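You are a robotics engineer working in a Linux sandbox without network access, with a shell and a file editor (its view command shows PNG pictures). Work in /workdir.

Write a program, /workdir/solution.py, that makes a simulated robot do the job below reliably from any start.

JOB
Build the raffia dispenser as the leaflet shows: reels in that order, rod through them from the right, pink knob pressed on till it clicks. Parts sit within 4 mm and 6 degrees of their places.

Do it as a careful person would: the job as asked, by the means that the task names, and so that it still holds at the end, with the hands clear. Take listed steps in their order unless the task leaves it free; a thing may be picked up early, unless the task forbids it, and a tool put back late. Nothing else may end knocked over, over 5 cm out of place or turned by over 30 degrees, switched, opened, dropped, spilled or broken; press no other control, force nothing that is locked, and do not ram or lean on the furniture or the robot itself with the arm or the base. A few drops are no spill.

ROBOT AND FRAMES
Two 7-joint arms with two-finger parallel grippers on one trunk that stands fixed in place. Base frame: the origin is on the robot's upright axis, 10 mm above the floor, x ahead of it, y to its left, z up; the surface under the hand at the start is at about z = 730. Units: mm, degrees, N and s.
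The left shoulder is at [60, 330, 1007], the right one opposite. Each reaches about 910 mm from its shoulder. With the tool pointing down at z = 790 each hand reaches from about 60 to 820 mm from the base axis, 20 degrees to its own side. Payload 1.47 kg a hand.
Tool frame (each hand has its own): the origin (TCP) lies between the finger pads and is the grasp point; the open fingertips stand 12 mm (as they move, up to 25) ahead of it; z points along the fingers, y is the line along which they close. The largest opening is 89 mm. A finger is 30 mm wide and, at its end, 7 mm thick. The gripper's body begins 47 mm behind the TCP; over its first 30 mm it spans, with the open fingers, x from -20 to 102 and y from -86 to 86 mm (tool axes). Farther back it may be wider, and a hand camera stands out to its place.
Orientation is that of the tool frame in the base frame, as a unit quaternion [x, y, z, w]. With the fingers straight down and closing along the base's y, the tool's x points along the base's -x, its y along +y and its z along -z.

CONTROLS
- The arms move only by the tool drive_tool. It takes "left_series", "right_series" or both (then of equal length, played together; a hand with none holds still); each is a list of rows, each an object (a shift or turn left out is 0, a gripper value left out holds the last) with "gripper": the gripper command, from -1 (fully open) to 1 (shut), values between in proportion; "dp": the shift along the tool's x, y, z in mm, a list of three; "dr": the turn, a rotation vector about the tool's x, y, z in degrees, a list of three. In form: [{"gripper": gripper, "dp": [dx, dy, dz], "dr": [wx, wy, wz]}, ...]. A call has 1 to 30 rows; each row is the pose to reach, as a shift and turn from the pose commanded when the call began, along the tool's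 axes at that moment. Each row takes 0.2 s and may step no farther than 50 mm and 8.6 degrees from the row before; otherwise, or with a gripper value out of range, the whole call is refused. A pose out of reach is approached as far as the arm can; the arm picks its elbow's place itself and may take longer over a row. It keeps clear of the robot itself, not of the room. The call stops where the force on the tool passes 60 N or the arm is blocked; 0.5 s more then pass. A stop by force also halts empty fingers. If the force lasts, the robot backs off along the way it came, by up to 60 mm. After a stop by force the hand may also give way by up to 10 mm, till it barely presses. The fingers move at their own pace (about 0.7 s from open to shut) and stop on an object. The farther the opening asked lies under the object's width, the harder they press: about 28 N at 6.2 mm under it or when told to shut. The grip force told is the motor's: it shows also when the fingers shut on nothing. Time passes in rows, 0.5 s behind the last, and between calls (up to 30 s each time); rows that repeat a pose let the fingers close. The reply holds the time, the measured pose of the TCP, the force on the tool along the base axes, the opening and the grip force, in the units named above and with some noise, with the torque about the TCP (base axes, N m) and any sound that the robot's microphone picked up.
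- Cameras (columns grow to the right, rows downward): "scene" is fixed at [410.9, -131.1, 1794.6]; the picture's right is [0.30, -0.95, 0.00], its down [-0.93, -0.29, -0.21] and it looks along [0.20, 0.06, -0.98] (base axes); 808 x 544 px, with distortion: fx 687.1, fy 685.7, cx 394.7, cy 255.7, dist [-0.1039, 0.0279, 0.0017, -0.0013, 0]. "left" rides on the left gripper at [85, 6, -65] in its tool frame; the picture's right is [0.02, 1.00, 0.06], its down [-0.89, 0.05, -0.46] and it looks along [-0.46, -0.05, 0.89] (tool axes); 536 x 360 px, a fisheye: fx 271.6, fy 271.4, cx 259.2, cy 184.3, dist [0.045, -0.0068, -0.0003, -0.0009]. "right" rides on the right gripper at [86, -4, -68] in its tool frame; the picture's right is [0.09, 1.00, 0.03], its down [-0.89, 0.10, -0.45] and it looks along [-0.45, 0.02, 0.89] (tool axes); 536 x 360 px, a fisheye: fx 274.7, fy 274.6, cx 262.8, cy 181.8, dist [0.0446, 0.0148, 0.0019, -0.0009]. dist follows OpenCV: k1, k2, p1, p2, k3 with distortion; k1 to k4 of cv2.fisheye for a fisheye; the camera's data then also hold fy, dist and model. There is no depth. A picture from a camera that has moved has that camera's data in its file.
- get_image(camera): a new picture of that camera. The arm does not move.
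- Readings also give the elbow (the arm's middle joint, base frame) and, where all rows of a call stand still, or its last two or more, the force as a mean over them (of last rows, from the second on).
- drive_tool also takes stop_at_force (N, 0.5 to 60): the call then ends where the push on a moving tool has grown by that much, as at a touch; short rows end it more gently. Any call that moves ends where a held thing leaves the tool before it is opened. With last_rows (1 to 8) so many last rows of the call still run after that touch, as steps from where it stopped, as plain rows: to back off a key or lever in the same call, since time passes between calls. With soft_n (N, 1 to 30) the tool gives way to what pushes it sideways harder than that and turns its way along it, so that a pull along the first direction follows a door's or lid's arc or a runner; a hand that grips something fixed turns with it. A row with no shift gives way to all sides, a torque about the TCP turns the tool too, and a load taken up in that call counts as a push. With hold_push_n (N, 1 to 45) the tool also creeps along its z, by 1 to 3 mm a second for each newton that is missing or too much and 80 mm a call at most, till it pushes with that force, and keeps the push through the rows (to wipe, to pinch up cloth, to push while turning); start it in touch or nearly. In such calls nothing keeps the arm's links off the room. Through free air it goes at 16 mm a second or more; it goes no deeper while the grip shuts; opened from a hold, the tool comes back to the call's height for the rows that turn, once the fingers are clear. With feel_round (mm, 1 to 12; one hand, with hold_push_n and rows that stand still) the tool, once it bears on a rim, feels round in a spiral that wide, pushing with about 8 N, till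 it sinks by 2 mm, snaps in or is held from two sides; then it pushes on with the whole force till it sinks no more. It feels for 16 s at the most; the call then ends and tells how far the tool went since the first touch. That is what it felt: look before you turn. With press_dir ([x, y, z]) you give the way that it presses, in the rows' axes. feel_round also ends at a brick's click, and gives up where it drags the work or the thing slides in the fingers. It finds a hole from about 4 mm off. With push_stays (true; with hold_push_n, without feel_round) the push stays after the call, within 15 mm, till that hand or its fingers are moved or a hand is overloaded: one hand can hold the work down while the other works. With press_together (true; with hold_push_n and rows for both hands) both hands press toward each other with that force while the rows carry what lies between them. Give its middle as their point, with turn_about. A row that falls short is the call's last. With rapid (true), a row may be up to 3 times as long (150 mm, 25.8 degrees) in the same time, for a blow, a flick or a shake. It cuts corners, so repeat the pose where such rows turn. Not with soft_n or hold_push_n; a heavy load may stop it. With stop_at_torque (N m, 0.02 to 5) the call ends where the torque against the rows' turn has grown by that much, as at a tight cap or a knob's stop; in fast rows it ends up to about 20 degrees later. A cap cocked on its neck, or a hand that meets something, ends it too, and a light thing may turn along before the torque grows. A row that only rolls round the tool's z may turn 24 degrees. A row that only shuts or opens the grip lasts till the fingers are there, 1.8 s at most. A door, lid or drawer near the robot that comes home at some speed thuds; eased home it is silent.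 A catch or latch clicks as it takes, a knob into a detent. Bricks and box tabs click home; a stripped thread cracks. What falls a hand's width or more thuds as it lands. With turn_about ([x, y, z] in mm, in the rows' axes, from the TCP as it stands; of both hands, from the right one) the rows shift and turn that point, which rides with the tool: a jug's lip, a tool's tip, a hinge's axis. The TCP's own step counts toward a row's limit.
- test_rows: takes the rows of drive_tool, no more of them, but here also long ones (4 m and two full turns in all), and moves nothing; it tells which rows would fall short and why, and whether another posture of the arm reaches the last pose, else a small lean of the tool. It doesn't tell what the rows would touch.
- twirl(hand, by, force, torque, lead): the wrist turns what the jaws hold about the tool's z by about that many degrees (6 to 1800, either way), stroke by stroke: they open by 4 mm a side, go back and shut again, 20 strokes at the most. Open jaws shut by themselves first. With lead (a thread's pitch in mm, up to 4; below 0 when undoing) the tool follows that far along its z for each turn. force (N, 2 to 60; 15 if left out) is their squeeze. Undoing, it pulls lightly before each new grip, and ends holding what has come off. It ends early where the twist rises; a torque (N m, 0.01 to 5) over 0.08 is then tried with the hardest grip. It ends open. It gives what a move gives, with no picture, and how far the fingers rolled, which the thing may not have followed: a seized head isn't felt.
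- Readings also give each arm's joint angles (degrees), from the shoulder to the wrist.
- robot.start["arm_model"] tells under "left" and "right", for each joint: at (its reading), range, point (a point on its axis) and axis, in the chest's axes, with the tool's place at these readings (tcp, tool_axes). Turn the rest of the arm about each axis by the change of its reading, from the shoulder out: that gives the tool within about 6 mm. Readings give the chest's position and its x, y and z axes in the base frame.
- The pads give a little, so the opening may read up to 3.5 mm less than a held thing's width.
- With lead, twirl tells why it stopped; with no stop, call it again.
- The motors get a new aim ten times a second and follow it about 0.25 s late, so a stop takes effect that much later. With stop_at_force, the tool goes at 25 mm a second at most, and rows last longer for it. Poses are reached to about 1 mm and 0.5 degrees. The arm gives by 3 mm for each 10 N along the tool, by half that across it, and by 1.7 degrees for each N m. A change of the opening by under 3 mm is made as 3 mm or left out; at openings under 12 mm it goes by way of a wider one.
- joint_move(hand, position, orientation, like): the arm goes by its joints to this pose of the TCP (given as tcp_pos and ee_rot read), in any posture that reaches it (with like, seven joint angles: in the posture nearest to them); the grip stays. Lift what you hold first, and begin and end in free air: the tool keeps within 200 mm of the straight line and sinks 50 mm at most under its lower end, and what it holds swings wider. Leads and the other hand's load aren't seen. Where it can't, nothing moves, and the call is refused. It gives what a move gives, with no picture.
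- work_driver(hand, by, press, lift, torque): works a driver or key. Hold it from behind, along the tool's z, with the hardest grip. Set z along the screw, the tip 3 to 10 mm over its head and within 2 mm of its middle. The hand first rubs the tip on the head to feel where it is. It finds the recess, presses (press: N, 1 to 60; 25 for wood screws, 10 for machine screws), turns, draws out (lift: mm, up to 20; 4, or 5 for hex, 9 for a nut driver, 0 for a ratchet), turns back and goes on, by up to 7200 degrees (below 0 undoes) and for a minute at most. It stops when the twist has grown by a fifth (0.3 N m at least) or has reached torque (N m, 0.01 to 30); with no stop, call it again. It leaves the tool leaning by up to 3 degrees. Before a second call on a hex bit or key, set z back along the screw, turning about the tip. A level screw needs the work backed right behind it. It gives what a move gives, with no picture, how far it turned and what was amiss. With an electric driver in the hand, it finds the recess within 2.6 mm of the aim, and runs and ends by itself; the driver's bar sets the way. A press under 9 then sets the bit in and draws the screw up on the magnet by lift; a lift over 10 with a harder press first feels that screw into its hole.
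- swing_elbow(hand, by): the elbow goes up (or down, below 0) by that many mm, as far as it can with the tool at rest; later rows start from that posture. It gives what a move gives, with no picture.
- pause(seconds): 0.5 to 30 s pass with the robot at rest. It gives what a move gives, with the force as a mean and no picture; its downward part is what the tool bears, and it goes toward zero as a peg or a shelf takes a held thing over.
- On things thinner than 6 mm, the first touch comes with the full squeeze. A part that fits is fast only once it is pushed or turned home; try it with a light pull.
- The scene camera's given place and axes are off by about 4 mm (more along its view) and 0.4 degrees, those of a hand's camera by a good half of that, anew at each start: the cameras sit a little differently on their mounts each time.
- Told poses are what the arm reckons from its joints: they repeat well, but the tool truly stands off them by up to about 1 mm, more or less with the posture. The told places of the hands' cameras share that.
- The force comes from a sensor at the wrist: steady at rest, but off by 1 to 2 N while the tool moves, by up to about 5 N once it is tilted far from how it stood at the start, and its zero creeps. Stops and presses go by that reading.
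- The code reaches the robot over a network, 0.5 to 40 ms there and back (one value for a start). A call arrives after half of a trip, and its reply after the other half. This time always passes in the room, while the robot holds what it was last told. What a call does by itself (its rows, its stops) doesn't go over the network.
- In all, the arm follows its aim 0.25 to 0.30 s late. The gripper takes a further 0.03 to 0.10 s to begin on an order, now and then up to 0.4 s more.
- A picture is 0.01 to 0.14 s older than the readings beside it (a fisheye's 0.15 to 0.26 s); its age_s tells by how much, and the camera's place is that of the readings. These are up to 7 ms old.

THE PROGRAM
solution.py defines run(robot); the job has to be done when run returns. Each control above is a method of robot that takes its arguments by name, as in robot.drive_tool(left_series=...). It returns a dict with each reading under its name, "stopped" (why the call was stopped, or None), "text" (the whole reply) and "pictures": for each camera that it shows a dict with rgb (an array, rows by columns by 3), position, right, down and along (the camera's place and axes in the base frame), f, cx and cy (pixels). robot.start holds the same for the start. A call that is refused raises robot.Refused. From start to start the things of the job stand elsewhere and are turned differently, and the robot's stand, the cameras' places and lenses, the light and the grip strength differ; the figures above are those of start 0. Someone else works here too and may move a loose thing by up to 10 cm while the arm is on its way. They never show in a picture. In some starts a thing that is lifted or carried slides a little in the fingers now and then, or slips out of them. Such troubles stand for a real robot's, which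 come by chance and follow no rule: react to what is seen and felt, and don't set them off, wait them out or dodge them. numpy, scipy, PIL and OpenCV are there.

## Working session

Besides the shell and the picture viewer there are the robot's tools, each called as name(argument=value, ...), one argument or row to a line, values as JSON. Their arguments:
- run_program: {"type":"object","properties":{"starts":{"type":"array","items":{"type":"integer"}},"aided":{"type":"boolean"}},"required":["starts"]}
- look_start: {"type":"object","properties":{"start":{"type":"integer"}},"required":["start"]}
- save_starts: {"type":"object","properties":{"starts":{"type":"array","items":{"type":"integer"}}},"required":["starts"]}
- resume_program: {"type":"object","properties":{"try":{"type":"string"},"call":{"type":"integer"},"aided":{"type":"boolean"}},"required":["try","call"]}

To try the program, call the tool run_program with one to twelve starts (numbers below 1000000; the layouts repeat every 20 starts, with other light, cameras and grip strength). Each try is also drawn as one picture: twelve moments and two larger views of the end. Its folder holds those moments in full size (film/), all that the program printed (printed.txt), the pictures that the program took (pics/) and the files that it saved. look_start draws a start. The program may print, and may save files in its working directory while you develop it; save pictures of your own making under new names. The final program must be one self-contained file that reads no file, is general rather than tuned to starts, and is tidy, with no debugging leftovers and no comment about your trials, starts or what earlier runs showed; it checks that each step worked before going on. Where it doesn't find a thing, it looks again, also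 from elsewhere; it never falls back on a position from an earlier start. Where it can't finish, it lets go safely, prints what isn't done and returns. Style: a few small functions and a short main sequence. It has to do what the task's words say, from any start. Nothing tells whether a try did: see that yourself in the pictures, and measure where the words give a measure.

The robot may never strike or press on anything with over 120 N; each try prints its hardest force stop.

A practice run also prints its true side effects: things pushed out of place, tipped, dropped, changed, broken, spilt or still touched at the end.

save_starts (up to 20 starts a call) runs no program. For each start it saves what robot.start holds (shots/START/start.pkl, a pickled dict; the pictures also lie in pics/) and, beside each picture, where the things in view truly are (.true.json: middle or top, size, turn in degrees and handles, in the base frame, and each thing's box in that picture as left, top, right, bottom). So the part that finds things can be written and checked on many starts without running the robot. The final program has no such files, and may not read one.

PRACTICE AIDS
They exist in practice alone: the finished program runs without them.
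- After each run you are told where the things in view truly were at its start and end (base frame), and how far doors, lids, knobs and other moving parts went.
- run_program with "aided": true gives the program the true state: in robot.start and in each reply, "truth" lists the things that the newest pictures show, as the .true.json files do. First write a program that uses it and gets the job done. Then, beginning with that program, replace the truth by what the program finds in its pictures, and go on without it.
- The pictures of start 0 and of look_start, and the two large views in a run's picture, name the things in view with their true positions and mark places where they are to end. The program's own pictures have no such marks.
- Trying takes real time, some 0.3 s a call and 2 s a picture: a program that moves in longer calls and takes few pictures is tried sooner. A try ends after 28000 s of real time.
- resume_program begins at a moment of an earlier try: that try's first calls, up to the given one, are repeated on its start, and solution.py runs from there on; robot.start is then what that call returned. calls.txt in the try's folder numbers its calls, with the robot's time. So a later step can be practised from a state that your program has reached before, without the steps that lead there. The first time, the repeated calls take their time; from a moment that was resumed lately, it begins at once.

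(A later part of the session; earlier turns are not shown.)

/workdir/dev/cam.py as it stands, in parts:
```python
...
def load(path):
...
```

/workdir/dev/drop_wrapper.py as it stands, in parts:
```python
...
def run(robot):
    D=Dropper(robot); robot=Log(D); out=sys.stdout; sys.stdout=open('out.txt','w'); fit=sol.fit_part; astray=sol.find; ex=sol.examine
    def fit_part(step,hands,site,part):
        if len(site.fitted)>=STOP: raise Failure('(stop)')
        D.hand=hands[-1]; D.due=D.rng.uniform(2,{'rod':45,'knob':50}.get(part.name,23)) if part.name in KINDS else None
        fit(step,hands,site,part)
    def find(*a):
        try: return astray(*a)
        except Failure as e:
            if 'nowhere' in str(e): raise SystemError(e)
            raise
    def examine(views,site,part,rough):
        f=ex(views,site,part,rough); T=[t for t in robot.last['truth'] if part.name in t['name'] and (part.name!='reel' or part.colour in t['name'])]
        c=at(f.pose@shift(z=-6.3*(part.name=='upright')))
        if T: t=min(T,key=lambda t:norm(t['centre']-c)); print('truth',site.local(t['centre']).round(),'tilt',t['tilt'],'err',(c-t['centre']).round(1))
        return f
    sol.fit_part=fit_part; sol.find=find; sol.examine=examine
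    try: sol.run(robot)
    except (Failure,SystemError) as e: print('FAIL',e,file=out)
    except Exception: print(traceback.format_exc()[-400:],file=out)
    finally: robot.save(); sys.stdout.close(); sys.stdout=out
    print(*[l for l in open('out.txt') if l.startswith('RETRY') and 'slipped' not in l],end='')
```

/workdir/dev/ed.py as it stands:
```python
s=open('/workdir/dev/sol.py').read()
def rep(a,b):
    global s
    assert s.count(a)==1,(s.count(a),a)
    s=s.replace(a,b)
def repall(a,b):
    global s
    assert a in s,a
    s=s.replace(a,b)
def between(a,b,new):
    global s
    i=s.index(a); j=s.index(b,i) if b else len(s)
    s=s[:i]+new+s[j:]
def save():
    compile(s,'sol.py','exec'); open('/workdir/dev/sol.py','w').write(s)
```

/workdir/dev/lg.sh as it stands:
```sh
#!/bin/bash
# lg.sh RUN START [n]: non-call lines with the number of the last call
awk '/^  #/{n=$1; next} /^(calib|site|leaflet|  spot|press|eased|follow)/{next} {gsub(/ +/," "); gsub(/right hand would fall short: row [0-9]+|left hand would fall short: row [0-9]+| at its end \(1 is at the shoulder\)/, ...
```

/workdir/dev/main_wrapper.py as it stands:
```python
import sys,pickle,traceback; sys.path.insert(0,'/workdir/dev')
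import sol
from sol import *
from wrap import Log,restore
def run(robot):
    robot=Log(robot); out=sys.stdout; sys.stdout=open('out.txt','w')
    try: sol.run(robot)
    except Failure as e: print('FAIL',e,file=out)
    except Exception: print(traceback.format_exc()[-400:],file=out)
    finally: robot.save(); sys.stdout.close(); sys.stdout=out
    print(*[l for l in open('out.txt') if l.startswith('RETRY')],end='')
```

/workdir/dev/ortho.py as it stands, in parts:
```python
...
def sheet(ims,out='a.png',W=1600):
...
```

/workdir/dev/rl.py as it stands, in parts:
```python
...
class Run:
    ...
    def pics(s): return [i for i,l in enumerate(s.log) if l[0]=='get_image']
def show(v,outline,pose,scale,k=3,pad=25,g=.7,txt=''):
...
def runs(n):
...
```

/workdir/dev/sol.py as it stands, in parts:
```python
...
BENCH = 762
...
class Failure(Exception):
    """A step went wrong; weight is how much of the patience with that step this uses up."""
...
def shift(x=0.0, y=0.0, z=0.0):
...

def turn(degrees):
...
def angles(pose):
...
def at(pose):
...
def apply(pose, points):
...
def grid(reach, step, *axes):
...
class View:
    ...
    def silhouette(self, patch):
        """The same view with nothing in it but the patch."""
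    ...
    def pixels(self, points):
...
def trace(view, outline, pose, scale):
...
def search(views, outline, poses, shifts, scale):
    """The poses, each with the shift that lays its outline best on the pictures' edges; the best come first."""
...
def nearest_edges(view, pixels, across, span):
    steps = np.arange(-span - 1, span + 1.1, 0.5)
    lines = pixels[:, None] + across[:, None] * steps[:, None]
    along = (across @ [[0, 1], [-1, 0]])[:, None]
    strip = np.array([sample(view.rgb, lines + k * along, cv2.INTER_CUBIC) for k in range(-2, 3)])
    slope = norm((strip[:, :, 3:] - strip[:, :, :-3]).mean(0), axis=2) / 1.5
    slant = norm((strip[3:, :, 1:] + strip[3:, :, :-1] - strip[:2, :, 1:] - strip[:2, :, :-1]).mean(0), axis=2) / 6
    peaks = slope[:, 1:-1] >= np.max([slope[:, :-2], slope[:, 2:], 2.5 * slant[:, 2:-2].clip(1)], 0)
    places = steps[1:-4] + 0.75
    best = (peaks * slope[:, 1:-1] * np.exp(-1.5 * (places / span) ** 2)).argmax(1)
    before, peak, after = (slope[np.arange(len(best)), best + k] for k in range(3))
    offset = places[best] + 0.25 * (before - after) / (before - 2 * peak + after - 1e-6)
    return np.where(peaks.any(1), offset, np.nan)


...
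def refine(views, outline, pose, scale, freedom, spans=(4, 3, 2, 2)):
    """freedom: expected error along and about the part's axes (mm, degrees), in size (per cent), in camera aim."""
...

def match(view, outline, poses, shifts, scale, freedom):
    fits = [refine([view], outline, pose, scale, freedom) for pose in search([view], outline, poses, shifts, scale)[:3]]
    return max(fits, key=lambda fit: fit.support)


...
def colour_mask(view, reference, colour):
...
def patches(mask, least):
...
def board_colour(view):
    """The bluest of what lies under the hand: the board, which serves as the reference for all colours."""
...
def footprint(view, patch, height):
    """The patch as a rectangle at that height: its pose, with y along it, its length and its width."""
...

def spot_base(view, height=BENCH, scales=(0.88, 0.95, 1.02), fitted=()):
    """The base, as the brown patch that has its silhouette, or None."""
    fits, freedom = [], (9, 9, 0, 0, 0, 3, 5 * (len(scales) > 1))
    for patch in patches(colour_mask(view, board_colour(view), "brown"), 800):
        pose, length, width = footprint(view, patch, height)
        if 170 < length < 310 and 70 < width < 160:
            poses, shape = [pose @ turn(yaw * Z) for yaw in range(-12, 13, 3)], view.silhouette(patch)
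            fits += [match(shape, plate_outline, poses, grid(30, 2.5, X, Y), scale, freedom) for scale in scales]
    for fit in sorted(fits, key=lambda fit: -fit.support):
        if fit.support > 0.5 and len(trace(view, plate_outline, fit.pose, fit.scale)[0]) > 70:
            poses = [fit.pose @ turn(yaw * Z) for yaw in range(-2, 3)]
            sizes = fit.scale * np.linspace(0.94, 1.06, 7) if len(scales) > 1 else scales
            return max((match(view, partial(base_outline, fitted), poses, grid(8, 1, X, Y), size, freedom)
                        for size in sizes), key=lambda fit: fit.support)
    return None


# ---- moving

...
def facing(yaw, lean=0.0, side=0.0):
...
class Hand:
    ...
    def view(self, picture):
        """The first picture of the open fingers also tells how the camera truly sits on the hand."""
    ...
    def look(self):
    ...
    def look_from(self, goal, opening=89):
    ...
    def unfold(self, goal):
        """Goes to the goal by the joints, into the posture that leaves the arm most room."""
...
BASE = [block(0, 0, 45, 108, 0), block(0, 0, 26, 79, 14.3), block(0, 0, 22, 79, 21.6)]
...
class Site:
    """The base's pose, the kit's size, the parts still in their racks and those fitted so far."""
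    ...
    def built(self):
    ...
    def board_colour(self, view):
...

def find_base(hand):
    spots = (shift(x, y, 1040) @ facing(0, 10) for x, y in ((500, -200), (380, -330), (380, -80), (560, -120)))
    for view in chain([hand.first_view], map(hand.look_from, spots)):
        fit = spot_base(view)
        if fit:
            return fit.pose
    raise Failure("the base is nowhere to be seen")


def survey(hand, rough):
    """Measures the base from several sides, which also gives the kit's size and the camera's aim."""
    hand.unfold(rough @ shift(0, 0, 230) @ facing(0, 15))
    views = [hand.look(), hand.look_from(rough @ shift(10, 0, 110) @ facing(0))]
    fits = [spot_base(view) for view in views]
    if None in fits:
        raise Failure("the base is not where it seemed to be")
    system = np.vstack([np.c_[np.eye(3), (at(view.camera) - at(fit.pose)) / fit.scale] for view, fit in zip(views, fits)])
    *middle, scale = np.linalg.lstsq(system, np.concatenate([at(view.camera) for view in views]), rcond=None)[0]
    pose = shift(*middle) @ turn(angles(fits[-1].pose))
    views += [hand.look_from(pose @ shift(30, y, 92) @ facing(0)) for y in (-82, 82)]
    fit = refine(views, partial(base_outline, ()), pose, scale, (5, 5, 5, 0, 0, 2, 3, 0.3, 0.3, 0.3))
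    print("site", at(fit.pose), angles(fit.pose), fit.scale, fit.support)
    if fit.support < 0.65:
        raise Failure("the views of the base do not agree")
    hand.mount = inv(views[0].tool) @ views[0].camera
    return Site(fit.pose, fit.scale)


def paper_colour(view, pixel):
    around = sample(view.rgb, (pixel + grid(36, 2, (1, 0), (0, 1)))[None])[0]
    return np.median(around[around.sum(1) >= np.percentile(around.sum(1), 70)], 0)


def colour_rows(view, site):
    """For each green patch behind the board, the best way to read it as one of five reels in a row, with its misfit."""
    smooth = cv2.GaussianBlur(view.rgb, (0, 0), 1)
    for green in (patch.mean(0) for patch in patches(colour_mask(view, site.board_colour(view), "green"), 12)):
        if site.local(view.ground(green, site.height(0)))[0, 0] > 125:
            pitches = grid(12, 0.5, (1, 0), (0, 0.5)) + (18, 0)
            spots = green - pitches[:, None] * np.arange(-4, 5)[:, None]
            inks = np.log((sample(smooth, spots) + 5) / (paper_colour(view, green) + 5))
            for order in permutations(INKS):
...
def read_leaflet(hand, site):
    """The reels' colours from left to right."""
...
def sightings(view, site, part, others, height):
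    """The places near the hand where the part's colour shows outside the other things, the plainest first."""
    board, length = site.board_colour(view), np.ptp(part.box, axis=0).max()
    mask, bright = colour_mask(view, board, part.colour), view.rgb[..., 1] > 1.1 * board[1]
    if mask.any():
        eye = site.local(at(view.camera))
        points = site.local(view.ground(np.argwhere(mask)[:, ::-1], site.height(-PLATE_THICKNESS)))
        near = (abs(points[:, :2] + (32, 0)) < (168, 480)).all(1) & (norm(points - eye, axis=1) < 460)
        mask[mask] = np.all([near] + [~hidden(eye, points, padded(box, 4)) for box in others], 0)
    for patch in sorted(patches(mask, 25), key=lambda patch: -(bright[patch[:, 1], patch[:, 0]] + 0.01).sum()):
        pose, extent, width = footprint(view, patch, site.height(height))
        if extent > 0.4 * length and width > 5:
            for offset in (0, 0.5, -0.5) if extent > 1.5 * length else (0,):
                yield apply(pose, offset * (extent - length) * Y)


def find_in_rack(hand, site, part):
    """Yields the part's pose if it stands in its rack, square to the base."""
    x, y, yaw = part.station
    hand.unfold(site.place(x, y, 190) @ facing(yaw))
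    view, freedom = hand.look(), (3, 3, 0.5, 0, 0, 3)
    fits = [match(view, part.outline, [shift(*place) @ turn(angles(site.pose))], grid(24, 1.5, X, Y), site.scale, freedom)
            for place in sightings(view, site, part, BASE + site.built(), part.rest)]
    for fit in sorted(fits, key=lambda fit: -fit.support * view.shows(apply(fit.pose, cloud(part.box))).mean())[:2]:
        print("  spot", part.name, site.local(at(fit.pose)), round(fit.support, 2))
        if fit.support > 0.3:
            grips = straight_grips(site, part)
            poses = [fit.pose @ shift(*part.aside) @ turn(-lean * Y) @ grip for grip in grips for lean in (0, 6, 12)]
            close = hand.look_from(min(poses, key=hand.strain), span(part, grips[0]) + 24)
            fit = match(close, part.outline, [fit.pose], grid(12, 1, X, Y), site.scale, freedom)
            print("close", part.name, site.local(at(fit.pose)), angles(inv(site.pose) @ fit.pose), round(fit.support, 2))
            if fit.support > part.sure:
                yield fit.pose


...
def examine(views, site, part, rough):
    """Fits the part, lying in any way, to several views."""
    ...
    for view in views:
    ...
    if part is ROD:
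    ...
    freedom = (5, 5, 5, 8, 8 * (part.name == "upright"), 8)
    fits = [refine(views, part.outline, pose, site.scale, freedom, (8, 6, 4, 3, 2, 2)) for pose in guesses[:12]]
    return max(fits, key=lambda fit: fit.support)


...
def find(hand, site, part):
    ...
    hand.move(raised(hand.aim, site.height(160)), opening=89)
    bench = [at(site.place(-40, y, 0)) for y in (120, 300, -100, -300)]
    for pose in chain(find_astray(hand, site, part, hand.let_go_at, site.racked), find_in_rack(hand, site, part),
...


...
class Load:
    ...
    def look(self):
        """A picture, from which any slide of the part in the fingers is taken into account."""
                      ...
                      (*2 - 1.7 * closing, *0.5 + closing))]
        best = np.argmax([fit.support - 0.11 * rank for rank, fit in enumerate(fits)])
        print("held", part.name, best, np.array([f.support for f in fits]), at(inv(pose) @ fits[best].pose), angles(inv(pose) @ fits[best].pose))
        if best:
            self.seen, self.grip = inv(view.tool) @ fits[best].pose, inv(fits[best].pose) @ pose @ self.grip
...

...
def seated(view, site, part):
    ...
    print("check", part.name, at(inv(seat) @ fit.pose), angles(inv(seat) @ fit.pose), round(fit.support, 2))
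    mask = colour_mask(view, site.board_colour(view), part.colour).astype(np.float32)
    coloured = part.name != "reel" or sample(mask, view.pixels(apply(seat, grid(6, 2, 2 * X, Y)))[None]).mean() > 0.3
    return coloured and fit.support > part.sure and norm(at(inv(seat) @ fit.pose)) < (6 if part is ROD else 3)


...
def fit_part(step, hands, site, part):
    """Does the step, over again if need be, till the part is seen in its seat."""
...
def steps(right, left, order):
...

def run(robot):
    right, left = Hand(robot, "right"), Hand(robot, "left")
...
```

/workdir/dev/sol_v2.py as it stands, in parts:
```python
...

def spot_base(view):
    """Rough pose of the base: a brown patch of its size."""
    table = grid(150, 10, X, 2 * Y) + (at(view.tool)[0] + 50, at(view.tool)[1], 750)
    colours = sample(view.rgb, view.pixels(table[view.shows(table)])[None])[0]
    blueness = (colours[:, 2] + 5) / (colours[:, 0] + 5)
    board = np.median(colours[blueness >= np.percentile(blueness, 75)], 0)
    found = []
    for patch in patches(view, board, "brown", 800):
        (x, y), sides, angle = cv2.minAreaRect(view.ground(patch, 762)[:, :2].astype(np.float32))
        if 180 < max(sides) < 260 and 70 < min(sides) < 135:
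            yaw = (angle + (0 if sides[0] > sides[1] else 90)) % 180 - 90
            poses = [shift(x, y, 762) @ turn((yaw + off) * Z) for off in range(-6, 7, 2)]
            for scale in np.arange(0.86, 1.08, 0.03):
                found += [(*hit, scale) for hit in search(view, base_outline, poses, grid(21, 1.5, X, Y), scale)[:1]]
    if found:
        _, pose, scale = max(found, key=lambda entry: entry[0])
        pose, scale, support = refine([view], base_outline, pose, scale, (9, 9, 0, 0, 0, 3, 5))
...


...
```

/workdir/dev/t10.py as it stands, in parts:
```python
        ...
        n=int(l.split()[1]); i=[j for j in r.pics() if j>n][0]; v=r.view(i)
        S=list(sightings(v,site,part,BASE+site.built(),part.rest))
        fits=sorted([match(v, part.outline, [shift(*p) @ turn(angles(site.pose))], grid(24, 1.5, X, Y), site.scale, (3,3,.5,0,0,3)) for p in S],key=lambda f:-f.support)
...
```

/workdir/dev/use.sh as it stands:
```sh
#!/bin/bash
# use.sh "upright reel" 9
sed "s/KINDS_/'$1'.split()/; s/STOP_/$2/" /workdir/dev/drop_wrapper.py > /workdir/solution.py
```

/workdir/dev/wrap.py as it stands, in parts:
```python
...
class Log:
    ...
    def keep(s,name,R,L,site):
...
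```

```bash
cd /workdir/dev; cat > e.py <<'EOF'
from ed import *
rep('''    view, freedom = hand.look(), (3, 3, 0.5, 0, 0, 3)
''','''    view, freedom = hand.look(), (3, 3, 0.5, 0, 0, 3)
    others = BASE + site.built() + [box for box in site.racked if abs(box[1, 2] - part.rest - part.box[1][2]) > 1]
''')
rep('sightings(view, site, part, BASE + site.built(), part.rest)]','sightings(view, site, part, others, part.rest)]')
rep('view.pixels(apply(seat, grid(6, 2, 2 * X, Y)))[None]).mean() > 0.3','view.pixels(top)[None]).mean() > 0.3')
rep('''    mask = colour_mask(view, site.board_colour(view), part.colour).astype(np.float32)
''','''    mask = colour_mask(view, site.board_colour(view), part.colour).astype(np.float32)
    top = apply(seat, grid(6, 2, 2 * X, Y) + 23 * Z)
''')
save()
EOF
python e.py; sed -i 's/part,BASE+site.built(),part.rest/part,BASE + site.built() + [box for box in site.racked if abs(box[1, 2] - part.rest - part.box[1][2]) > 1],part.rest/' t10.py;  python t10.py | cut -c1-150 | head -4; ./use.sh "reel" 5
```

```text
22 0 upr 0.90/1 0.88/0 | upr 0.92/0 0.27/54 | ree 0.79/0 | ree 0.73/0 | ree 0.65/0 | ree 0.85/0 | ree 0.73/0 | rod 0.68/0 | kno 0.66/1
25 0 upr 0.91/0 0.89/0 | upr 0.94/0 0.27/53 | ree 0.74/0 | ree 0.69/0 | ree 0.72/0 | ree 0.91/0 | ree 0.72/0 | rod 0.92/1 | kno 0.82/1
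26 0 upr 0.89/1 0.81/1 | upr 0.90/1 0.21/53 | ree 0.70/1 | ree 0.66/1 | ree 0.70/1 | ree 0.75/1 | ree 0.74/1 | rod 0.87/1 | kno 0.68/1
28 1 upr 0.93/0 0.85/0 | upr 0.89/1 0.21/84 | ree 0.74/0 | ree 0.70/0 | ree 0.67/0 | ree 0.85/0 | ree 0.70/1 | rod 0.79/0 | kno 0.64/0
```

run_program(
  starts=[80,82,94],
  aided=true,
)

```text
start 80: the program ran to its end; ended at 243 s after 189 calls; force stops 0; side effects: rr yellow was dropped, not set down; picture: runs/017_start80/film.png
truly, at the start (base frame, mm): dispenser upright middle [727.0, 13.0, 778.0], turned 176.0 degrees; dispenser upright middle [732.0, 84.0, 778.0], turned 176.0 degrees; red raffia reel middle [570.0, 72.0, 767.0], turned -175.0 degrees; yellow raffia reel middle [562.0, -42.0, 767.0], turned -175.0 degrees; green raffia reel middle [578.0, 185.0, 767.0], turned -174.0 degrees; blue raffia reel middle [566.0, 15.0, 767.0], turned -175.0 degrees; purple raffia reel middle [574.0, 129.0, 767.0], turned -174.0 degrees; dispenser rod middle [535.0, -413.0, 758.0], turned -87.0 degrees; end knob middle [558.0, -96.0, 753.0], turned -94.0 degrees; raffia dispenser project board middle [633.0, -170.0, 743.0], turned -94.0 degrees; dispenser base middle [671.0, -173.0, 756.0], turned -94.0 degrees
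truly, at the end (base frame, mm): dispenser upright middle [677.0, -91.0, 778.0], turned 176.0 degrees; dispenser upright middle [666.0, -254.0, 778.0], turned 176.0 degrees; red raffia reel middle [675.0, -114.0, 783.0], turned -4.0 degrees; yellow raffia reel middle [673.0, -143.0, 783.0], turned -4.0 degrees; green raffia reel middle [721.0, 297.0, 756.0], turned -104.0 degrees; blue raffia reel middle [566.0, 15.0, 767.0], turned 176.0 degrees; purple raffia reel middle [574.0, 129.0, 767.0], turned -5.0 degrees; dispenser rod middle [535.0, -413.0, 758.0], turned -138.0 degrees; end knob middle [558.0, -96.0, 753.0], turned -116.0 degrees; dispenser base middle [671.0, -172.0, 756.0], turned -94.0 degrees; raffia dispenser project board middle [633.0, -170.0, 743.0], turned -94.0 degrees; raffia dispenser leaflet middle [929.0, -189.0, 863.0], turned -92.0 degrees
FAIL it is nowhere to be seen

start 82: the program ran to its end; ended at 546 s after 354 calls; force stops 0; side effects: none; picture: runs/017_start82/film.png
truly, at the start (base frame, mm): dispenser upright middle [526.0, 21.0, 787.0], turned -173.0 degrees; dispenser upright middle [518.0, 93.0, 787.0], turned -173.0 degrees; red raffia reel middle [357.0, 50.0, 776.0], turned -55.0 degrees; yellow raffia reel middle [371.0, -65.0, 776.0], turned -55.0 degrees; green raffia reel middle [344.0, 165.0, 776.0], turned -54.0 degrees; blue raffia reel middle [364.0, -7.0, 776.0], turned -55.0 degrees; purple raffia reel middle [351.0, 108.0, 776.0], turned -54.0 degrees; dispenser rod middle [414.0, -442.0, 766.0], turned -38.0 degrees; end knob middle [377.0, -120.0, 761.0], turned -85.0 degrees; raffia dispenser project board middle [467.0, -180.0, 751.0], turned -83.0 degrees; dispenser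 base middle [505.0, -176.0, 765.0], turned -83.0 degrees; yellow t-shirt middle [543.0, 389.0, 773.0], its own corners (two of the hem, then the upper outer ends) [[486.0, 357.0, 739.0], [531.0, 410.0, 739.0], [649.0, 390.0, 739.0], [572.0, 353.0, 739.0]], the middle of its top edge [561.0, 369.0, 815.0], 17% lying open
truly, at the end (base frame, mm): dispenser upright middle [499.0, -92.0, 787.0], turned 6.0 degrees; dispenser upright middle [516.0, -257.0, 787.0], turned -174.0 degrees; red raffia reel middle [501.0, -116.0, 791.0], turned -104.0 degrees; yellow raffia reel middle [504.0, -145.0, 791.0], turned -174.0 degrees; green raffia reel middle [507.0, -175.0, 791.0], turned -174.0 degrees; blue raffia reel middle [364.0, -7.0, 776.0], turned -173.0 degrees; purple raffia reel middle [351.0, 108.0, 776.0], turned -81.0 degrees; dispenser rod middle [415.0, -442.0, 766.0], turned -149.0 degrees; end knob middle [377.0, -120.0, 761.0], turned 13.0 degrees; dispenser base middle [507.0, -175.0, 765.0], turned -84.0 degrees; raffia dispenser project board middle [467.0, -180.0, 751.0], turned -83.0 degrees; raffia dispenser leaflet middle [749.0, -176.0, 871.0], turned -80.0 degrees; yellow t-shirt middle [543.0, 387.0, 772.0], its own corners (two of the hem, then the upper outer ends) [[486.0, 357.0, 739.0], [531.0, 410.0, 739.0], [650.0, 390.0, 739.0], [572.0, 353.0, 739.0]], the middle of its top edge [560.0, 360.0, 811.0], 17% lying open
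FAIL (stop)
RETRY reel the fingers missed the reel

start 94: the program ran to its end; ended at 22 s after 13 calls; force stops 0; side effects: none; picture: runs/017_start94/film.png
truly, at the start (base frame, mm): dispenser upright middle [488.0, 67.0, 791.0], turned 177.0 degrees; dispenser upright middle [491.0, 138.0, 791.0], turned 177.0 degrees; red raffia reel middle [327.0, 122.0, 780.0], turned -178.0 degrees; yellow raffia reel middle [322.0, 7.0, 780.0], turned 23.0 degrees; green raffia reel middle [332.0, 237.0, 780.0], turned -178.0 degrees; blue raffia reel middle [325.0, 64.0, 780.0], turned 89.0 degrees; purple raffia reel middle [330.0, 179.0, 780.0], turned -178.0 degrees; dispenser rod middle [305.0, -369.0, 770.0], turned -23.0 degrees; end knob middle [319.0, -49.0, 766.0], turned -94.0 degrees; dispenser base middle [436.0, -123.0, 769.0], turned -93.0 degrees; raffia dispenser project board middle [398.0, -121.0, 755.0], turned -93.0 degrees; yellow t-shirt middle [564.0, 428.0, 778.0], its own corners (two of the hem, then the upper outer ends) [[503.0, 406.0, 744.0], [555.0, 451.0, 744.0], [669.0, 413.0, 744.0], [586.0, 388.0, 744.0]], the middle of its top edge [578.0, 406.0, 819.0], 17% lying open; raffia dispenser leaflet middle [704.0, -202.0, 875.0], turned -89.0 degrees
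truly, at the end (base frame, mm): dispenser upright middle [488.0, 67.0, 791.0], turned 177.0 degrees; dispenser upright middle [491.0, 138.0, 791.0], turned 177.0 degrees; red raffia reel middle [327.0, 122.0, 780.0], turned -178.0 degrees; yellow raffia reel middle [322.0, 7.0, 780.0], turned 23.0 degrees; green raffia reel middle [332.0, 237.0, 780.0], turned -178.0 degrees; blue raffia reel middle [325.0, 64.0, 780.0], turned 89.0 degrees; purple raffia reel middle [330.0, 179.0, 780.0], turned -178.0 degrees; dispenser rod middle [305.0, -369.0, 770.0], turned -23.0 degrees; end knob middle [319.0, -49.0, 766.0], turned -94.0 degrees; dispenser base middle [436.0, -123.0, 769.0], turned -93.0 degrees; raffia dispenser project board middle [398.0, -121.0, 755.0], turned -93.0 degrees; yellow t-shirt middle [564.0, 428.0, 778.0], its own corners (two of the hem, then the upper outer ends) [[503.0, 406.0, 744.0], [555.0, 451.0, 744.0], [669.0, 413.0, 744.0], [586.0, 388.0, 744.0]], the middle of its top edge [578.0, 406.0, 819.0], 17% lying open; raffia dispenser leaflet middle [704.0, -202.0, 875.0], turned -89.0 degrees
FAIL the views of the base do not agree
```

```bash
cd /workdir; grep -h -E "^(site|calib)" runs/017_start94/out.txt; grep -h "^site" runs/01[2-7]*/out.txt | awk '{printf "%.2f ", $NF}'; echo; cd dev; cat > t18.py <<'EOF'
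from rl import *
import sol
r=Run(17,94); V=[r.view(i) for i in r.pics()[:4]]; F=[spot_base(v) for v in V[:2]]
for f in F: print(at(f.pose),angles(f.pose),f.scale,f.support)
o=partial(base_outline,())
sheet([show(v,o,f.pose,f.scale,k) for v,f,k in zip(V,F,(3,2))],W=1620)
EOF
python t18.py
```

```text
calibrated right 0.875
calibrated left 1.0
site [ 371.82 -123.23  973.31] [ 0.    0.   -2.81] 0.04768823527112495 0.39655172413793105
0.94 0.94 0.89 0.57 0.95 0.95 0.95 0.88 0.92 0.94 0.95 0.96 0.91 0.95 0.94 0.95 0.93 0.95 0.96 0.94 0.94 0.93 0.94 0.91 0.96 0.92 0.94 0.94 0.94 0.95 0.40 
[1175.64   54.07  762.  ] [  0.     0.   -23.81] 1.1299226401085023 0.5459770114942529
[ 437.83 -123.16  762.  ] [ 0.    0.   -2.41] 0.9799492014404979 0.952054794520548
```

View /workdir/dev/a.png

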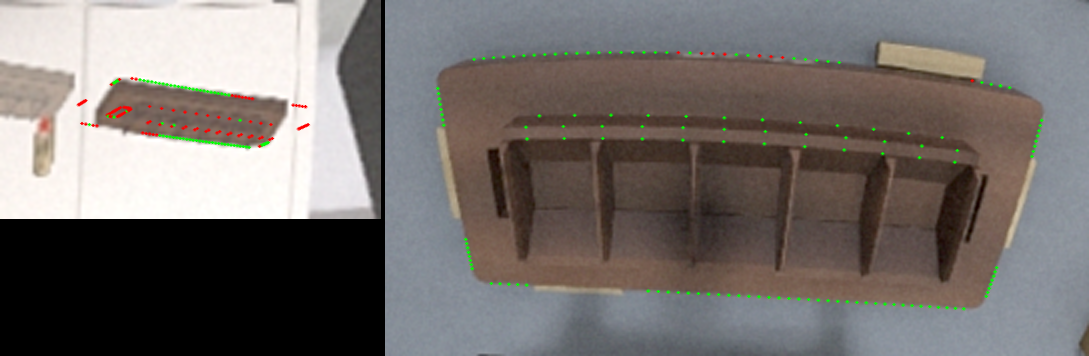

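```bash
cd /workdir/dev; cat > e.py <<'EOF'
from ed import *
between('def spot_base(','# ---- moving','''def spot_base(view):
    """The base, as the brown patch within reach that has its shape, or None."""
    fits, freedom = [], (9, 9, 0, 0, 0, 3, 5)
    for patch in patches(colour_mask(view, board_colour(view), "brown"), 800):
        pose, length, width = footprint(view, patch, BENCH)
        if 170 < length < 310 and 70 < width < 160 and norm(at(pose)[:2]) < 850:
            poses, shape = [pose @ turn(yaw * Z) for yaw in range(-12, 13, 3)], view.silhouette(patch)
            rough = best(match(shape, plate_outline, poses, grid(30, 2.5, X, Y), size, freedom) for size in (0.88, 0.95, 1.02))
            if rough.support > 0.4 and len(trace(view, plate_outline, rough.pose, rough.scale)[0]) > 70:
                poses = [rough.pose @ turn(yaw * Z) for yaw in range(-2, 3)]
                fits += [match(view, partial(base_outline, ()), poses, grid(8, 1, X, Y), size, freedom)
                         for size in rough.scale * np.linspace(0.94, 1.06, 7)]
    return best(fit for fit in fits if fit.support > 0.5)


''')
rep('''    fits = [refine([view], outline, pose, scale, freedom) for pose in search([view], outline, poses, shifts, scale)[:3]]
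    return max(fits, key=lambda fit: fit.support)
''','''    guesses = search([view], outline, poses, shifts, scale)
    return best(refine([view], outline, pose, scale, freedom) for pose in guesses[:3])
''')
rep('''def match(view''','''def best(fits):
    return max(fits, key=lambda fit: fit.support, default=None)


def match(view''')
rep('''    fits = [refine(views, part.outline, pose, site.scale, freedom, (8, 6, 4, 3, 2, 2)) for pose in guesses[:12]]
    return max(fits, key=lambda fit: fit.support)
''','''    return best(refine(views, part.outline, pose, site.scale, freedom, (8, 6, 4, 3, 2, 2)) for pose in guesses[:12])
''')
rep('best = np.argmax([fit.support - 0.11','choice = np.argmax([fit.support - 0.11')
rep('print("held", part.name, best,','print("held", part.name, choice,'); repall('fits[best]','fits[choice]'); rep('        if best:','        if choice:')
rep('best = (peaks *','chosen = (peaks *'); rep('slope[np.arange(len(best)), best + k]','slope[np.arange(len(chosen)), chosen + k]'); rep('places[best]','places[chosen]')
between('def find_base(','def paper_colour','''def survey(hand, rough):
    """Measures the base from several sides, which also gives the kit's size and the camera's aim; None if they differ."""
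    hand.unfold(rough @ shift(0, 0, 230) @ facing(0, 15))
    views = [hand.look(), hand.look_from(rough @ shift(10, 0, 110) @ facing(0))]
    fits = [spot_base(view) for view in views]
    if None in fits:
        return None
    system = np.vstack([np.c_[np.eye(3), (at(view.camera) - at(fit.pose)) / fit.scale] for view, fit in zip(views, fits)])
    *middle, scale = np.linalg.lstsq(system, np.concatenate([at(view.camera) for view in views]), rcond=None)[0]
    if norm(middle - at(fits[-1].pose)) > 50:
        return None
    pose = shift(*middle) @ turn(angles(fits[-1].pose))
    views += [hand.look_from(pose @ shift(30, y, 92) @ facing(0)) for y in (-82, 82)]
    fit = refine(views, partial(base_outline, ()), pose, scale, (5, 5, 5, 0, 0, 2, 3, 0.3, 0.3, 0.3))
    print("site", at(fit.pose), angles(fit.pose), fit.scale, fit.support)
    if fit.support < 0.72:
        return None
    hand.mount = inv(views[0].tool) @ views[0].camera
    return Site(fit.pose, fit.scale)


def find_site(hand):
    spots = (shift(x, y, 1040) @ facing(0, 10) for x, y in ((500, -200), (380, -330), (380, -80), (560, -120)))
    for attempt, view in enumerate(chain([hand.first_view], map(hand.look_from, spots))):
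        fit = spot_base(view)
        site = fit and survey(hand, fit.pose @ shift(0, 8 * attempt * (-1) ** attempt))
        if site:
            return site
    raise Failure("the base is nowhere to be seen")


''')
save()
EOF
python e.py; ls ../shots | tr '\n' ' '; cat > t18.py <<'EOF'
from rl import *
import json
o=[]
for d in sorted(glob.glob('../shots/*')):
    st=pickle.load(open(d+'/start.pkl','rb'))
    with contextlib.redirect_stdout(io.StringIO()): h=Hand(types.SimpleNamespace(start=st),'right')
    f=spot_base(h.first_view); o.append(d[9:]+':'+('-' if f is None else '%.2f(%d,%d)'%(f.support,*at(f.pose)[:2])))
print(*o)
for n in 12,14,15,16,17:
    for r in runs(n):
        V=[r.h['right'].first_view]+[r.view(i) for i in r.pics()[:2]]; F=[spot_base(v) for v in V]
        print(r.dir[-2:],*['-' if f is None else '%.2f/%d'%(f.support,norm(at(f.pose)-at(F[-1].pose))) for f in F],end=' | ')
EOF
python t18.py
```

```text
0 1 10 11 12 13 14 15 16 17 18 19 2 3 4 5 6 7 8 9 0:0.75(660,-174) 1:0.90(650,-198) 10:0.94(432,-184) 11:0.94(460,-290) 12:0.90(665,-170) 13:0.96(518,-186) 14:0.95(436,-123) 15:0.96(453,-301) 16:- 17:0.90(619,-176) 18:0.94(495,-210) 19:0.92(635,-172) 2:0.96(503,-176) 3:0.95(500,-167) 4:0.96(496,-72) 5:0.95(614,-178) 6:0.89(611,-181) 7:0.97(518,-221) 8:0.96(522,-185) 9:0.90(607,-182)
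22 0.93/1 0.95/0 0.95/0 | 25 0.67/20 0.93/0 0.95/0 | 26 0.75/8 0.96/0 0.90/0 | 27 0.95/1 0.93/0 0.95/0 | 28 0.97/1 0.94/0 0.94/0 | 29 0.93/1 0.98/0 0.95/0 | 33 0.94/1 0.96/0 0.97/0 | 35 0.97/0 0.93/0 0.95/0 | 36 0.95/2 0.96/1 0.93/0 | 37 0.95/1 0.92/0 0.95/0 | 38 0.95/2 0.95/0 0.98/0 | 39 0.93/3 0.94/1 0.97/0 | 41 0.91/0 0.95/0 0.89/0 | 43 0.96/0 0.94/0 0.97/0 | 45 0.92/1 0.92/0 0.97/0 | 47 0.95/0 0.92/0 0.95/0 | 50 0.97/2 0.93/0 0.92/0 | 56 0.95/1 0.94/0 0.97/0 | t0 0.75/5 0.90/0 0.96/0 | 15 0.96/1 0.96/0 0.97/0 | 22 0.93/1 0.95/0 0.95/0 | 39 0.93/3 0.95/1 0.96/0 | 61 0.82/1 0.96/0 0.95/0 | 62 0.89/0 0.93/0 0.94/0 | 63 0.94/1 0.94/0 0.95/0 | 65 0.86/0 0.92/0 0.95/0 | 70 0.96/2 0.93/1 0.96/0 | 71 0.88/1 0.95/0 0.98/0 | 80 0.84/4 0.95/0 0.97/0 | 82 0.94/0 0.96/0 0.98/0 | 94 0.95/0 0.55/287 0.95/0 | 
```

```bash
cd /workdir; for k in 80 82; do echo == $k; dev/lg.sh 17 $k 400 | awk '/KEEP 2/{p=1} p' | grep -v -E "check|held reel 0" | cut -c1-125; done
```

```text
== 80
#75 KEEP 2 75
#82 close reel [-124.13 249.79 14.6 ] [ 0. 0. -0.05] 0.72
#82 plan 0 [0 0] [0. 0.] [(0, 18), (0, 37)]
#90 gripped reel [0.51 0.16 0.44] [ 0.05 0. -0.11] 0.52
#97 RETRY reel the part slipped out of the fingers
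#102 KEEP 3 102
#109 close reel [-124.04 130.06 14.61] [ 0. 0. -0.14] 0.72
#109 plan 0 [0 0] [0. 0.] [(0, 26), (0, 39)]
#117 gripped reel [ 0.48 0.66 -0.4 ] [ 0.26 -0. 0.03] 0.49
#124 RETRY reel the part slipped out of the fingers
#129 KEEP 4 129
#136 close reel [-124.06 369.39 14.43] [0. 0. 0.14] 0.78
#136 plan 4 [0 0] [0.16 0.16] [(12, 11), (12, 42)]
#144 gripped reel [0.46 0.35 0.31] [ 0.02 0. -0.05] 0.72
#147 RETRY reel the part slipped out of the fingers
== 82
#105 KEEP 2 105
#112 close reel [-124.85 249.7 14.36] [0. 0. 0.25] 0.69
#112 plan 0 [0 0] [0. 0.] [(0, 15), (0, 41)]
#120 gripped reel [ 0.39 -0.1 0.69] [ 0.1 0. -0.22] 0.65
#122 RETRY reel the part slipped out of the fingers
#147 truth [-127. 248. 15.] tilt 90 err [ 0.6 0.6 -0.5]
#147 examined reel [-124.15 238.46 8. ] [-126.18 248.25 14.08] [ 0. -1. 0. -0. 0. 1.] 0.74 3
#147 plan 0 [60 0] [0.5 0. ] [(0, 15), (0, 41)]
#155 gripped reel [0.44 0.76 1.03] [ 0.31 -0. -0.04] 0.67
#162 insert reel [0. 0. 0.] -1.3
#166 KEEP 3 166
#173 close reel [-125.64 129.52 14.36] [0. 0. 0.36] 0.69
#173 plan 0 [0 0] [0. 0.] [(0, 27), (0, 44)]
#181 gripped reel [ 0.38 -0.18 0.61] [ 0.23 -0. -0.28] 0.56
#184 RETRY reel the part slipped out of the fingers
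#209 truth [-84. 76. 12.] tilt 90 err [ 0.2 -0.1 -0.4]
#209 examined reel [-83.59 68.38 8. ] [-83.68 75.63 11.1 ] [ 0.06 -1. -0. -0. -0. 1. ] 0.72 3
#209 plan 5 [5 0] [5.86 0.26] [(23, -140), (15, 44)]
#214 RETRY reel the fingers missed the reel
#239 truth [-86. 75. 12.] tilt 90 err [ 0.1 -0.1 -0.4]
#239 examined reel [-84.31 63.1 8. ] [-86.08 74.42 11.11] [ 0.07 -1. 0.01 -0.01 0. 1. ] 0.72 3
#239 plan 14 [5 0] [5.87 2.2 ] [(48, -136), (45, 83)]
#248 gripped reel [-0.3 0.19 -1.13] [-0.01 -0. 0.4 ] 0.5
#273 truth [ -40. -279. 12.] tilt 90 err [ 0.2 -0.2 -0.6]
#273 examined reel [ -40.1 -290.64 8. ] [ -40.1 -278.95 10.9 ] [-0. 1. -0. 0. 0. 1.] 0.78 3
#273 plan 0 [0 0] [0. 0.] [(0, 81), (0, 43)]
#281 gripped reel [0.44 0.34 1.27] [ 0.38 -0. -0.07] 0.79
#288 insert reel [0. 0. 0.] -0.9
#292 KEEP 4 292
#299 close reel [-133.68 366.69 14.49] [0. 0. 1.18] 0.68
#299 plan 0 [0 0] [9.92 0. ] [(0, 7), (0, 47)]
#307 gripped reel [0.47 1.19 0.62] [ 0.22 0. -0.14] 0.76
#310 RETRY reel the part slipped out of the fingers
#335 truth [ 38. 460. 3.] tilt 90 err [ 0.5 0.5 -0.3]
#335 examined reel [ 40.16 446.6 8. ] [ 38.14 460.55 2.96] [-0.98 0.18 0.04 0.04 -0.01 1. ] 0.6 3
#335 plan 0 [5 0] [0.42 0. ] [(18, 91), (0, 47)]
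#343 gripped reel [0.31 0.31 0.3 ] [-0.13 0. -0.27] 0.73
#350 insert reel [0. 0. 0.] -0.3
#354 KEEP 5 354
```

```bash
cd /workdir/dev; cat > t15.py <<'EOF'
from rl import *
r=Run(17,94); v=r.view(r.pics()[0]); m=colour_mask(v,board_colour(v),'brown'); print(board_colour(v))
for p in patches(m,800): print(len(p),at(footprint(v,p,BENCH)[0]),footprint(v,p,BENCH)[1:])
a=(255*(v.rgb/255)**.75).astype(np.uint8); b=a.copy(); b[m]=(255,0,255)
sheet([a,b],W=1620)
EOF
python t15.py
```

```text
[115.32 124.31 136.14]
12617 [ 446.27 -123.48  762.  ] (220.84274291992188, 79.56487274169922)
4193 [504.   136.77 762.  ] (185.2669219970703, 93.16580200195312)
1508 [687.79 -52.3  762.  ] (143.76173400878906, 94.31404876708984)
1863 [ 702.87 -376.11  762.  ] (200.326904296875, 106.71597290039062)
2656 [ 710.53 -185.92  762.  ] (174.065673828125, 122.72096252441406)
1295 [1196.81 -181.99  762.  ] (416.82965087890625, 198.77830505371094)
976 [1209.83 -403.52  762.  ] (388.65728759765625, 129.8444061279297)
990 [1154.14   52.1   762.  ] (259.77850341796875, 148.56414794921875)
```

View /workdir/dev/a.png

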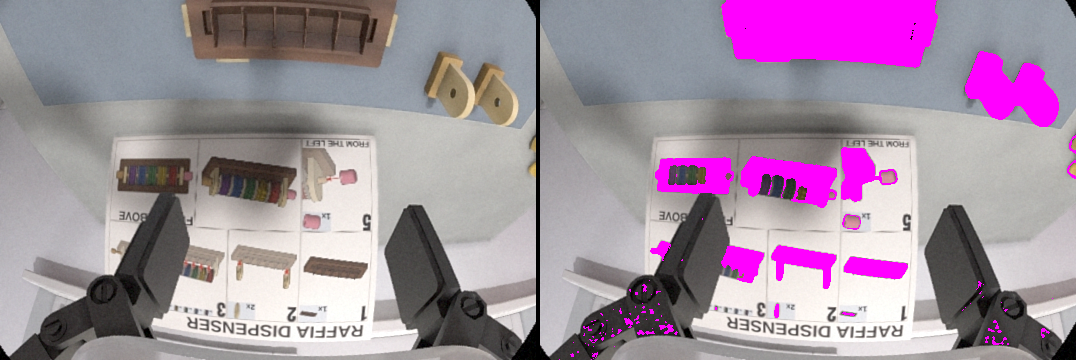

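```bash
cd /workdir/dev; cat > e.py <<'EOF'
from ed import *
rep('rough @ shift(0, 0, 230) @ facing(0, 15)','rough @ shift(-30, 0, 230) @ facing(0, 10)')
rep('if fit.support > 0.5)','if fit.support > 0.6)')
rep('(168, 480)','(168, 650)')
rep('for y in (120, 300, -100, -300)]','for y in (120, 330, -110, -330)]')
between('def run(robot)',None,'''def build(right, left):
    left.unfold(shift(320, 450, 1060) @ facing(45))
    site = find_site(right)
    for step, hands, part in steps(right, left, read_leaflet(right, site)):
        right.robot.keep(str(len(site.fitted)), right, left, site)
        fit_part(step, hands, site, part)
    if not left.snapped:
        raise Failure("no click of the knob was heard")


def run(robot):
    try:
        build(Hand(robot, "right"), Hand(robot, "left"))
    except (Failure, robot.Refused) as failure:
        print("The dispenser is not finished:", failure)
''')
save()
EOF
python e.py
sed -i 's/try: sol.run(robot)/try: sol.build(Hand(robot,"right"),Hand(robot,"left"))/' drop_wrapper.py main_wrapper.py
cat > mk.py <<'EOF'
# builds the self-contained solution.py from sol.py
import re
L=[l for l in open('/workdir/dev/sol.py') if not (re.match(r'\s+print\("[a-zR ]',l) or 'robot.keep' in l)]
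s=''.join(L); compile(s,'solution.py','exec'); open('/workdir/solution.py','w').write(s)
print(len(L),'lines; long:',[i+1 for i,l in enumerate(L) if len(l)>121], 'prints',s.count('print('))
EOF
python mk.py; grep -h -m2 -E "^  #[12] " ../runs/017_start94/out.txt ../runs/015_start15/out.txt | cut -c1-150
```

```text
1103 lines; long: [135, 197, 374, 518, 519, 583, 589, 663, 836, 1085] prints 4
  #1 joint t3.3 l [319.4,476.1,1060.1] F[0.0,-0.2,0.0] o88.7 g0.1 j[17,-44,-31,132,-21,88,-141] 
  #2 joint t6.7 r [437.2,-123.8,992.4] F[-0.3,0.4,0.0] o88.7 g0.0 j[-80,36,123,132,-46,66,-113] 
  #1 joint t2.8 l [319.3,299.6,1059.7] F[0.2,0.1,0.7] o88.9 g0.0 j[28,-45,-14,138,-10,87,-117] 
  #2 joint t7.1 r [453.6,-301.6,992.4] F[0.5,0.4,-0.1] o88.9 g0.0 j[-90,70,124,136,-65,89,-120] 
```

```bash
cd /workdir/dev; cat > e.py <<'EOF'
from ed import *
between('def find_site(','def paper_colour','''def find_site(right, left):
    spots = (shift(x, y, 1040) @ facing(0, 10) for x, y in ((500, -200), (380, -330), (380, -80), (560, -120)))
    for attempt, fit in enumerate(map(spot_base, chain([right.first_view], map(right.look_from, spots)))):
        if fit:
            left.unfold(shift(320, at(fit.pose)[1] + 600, 1060) @ facing(45))
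            site = survey(right, fit.pose @ shift(y=8 * attempt * (-1) ** attempt))
            if site:
                return site
    raise Failure("the base is nowhere to be seen")


''')
rep('''    left.unfold(shift(320, 450, 1060) @ facing(45))
    site = find_site(right)''','''    site = find_site(right, left)''')
save()
EOF
python e.py; python mk.py
```

```text
1103 lines; long: [135, 197, 374, 518, 519, 583, 589, 664, 837, 1086] prints 4
```

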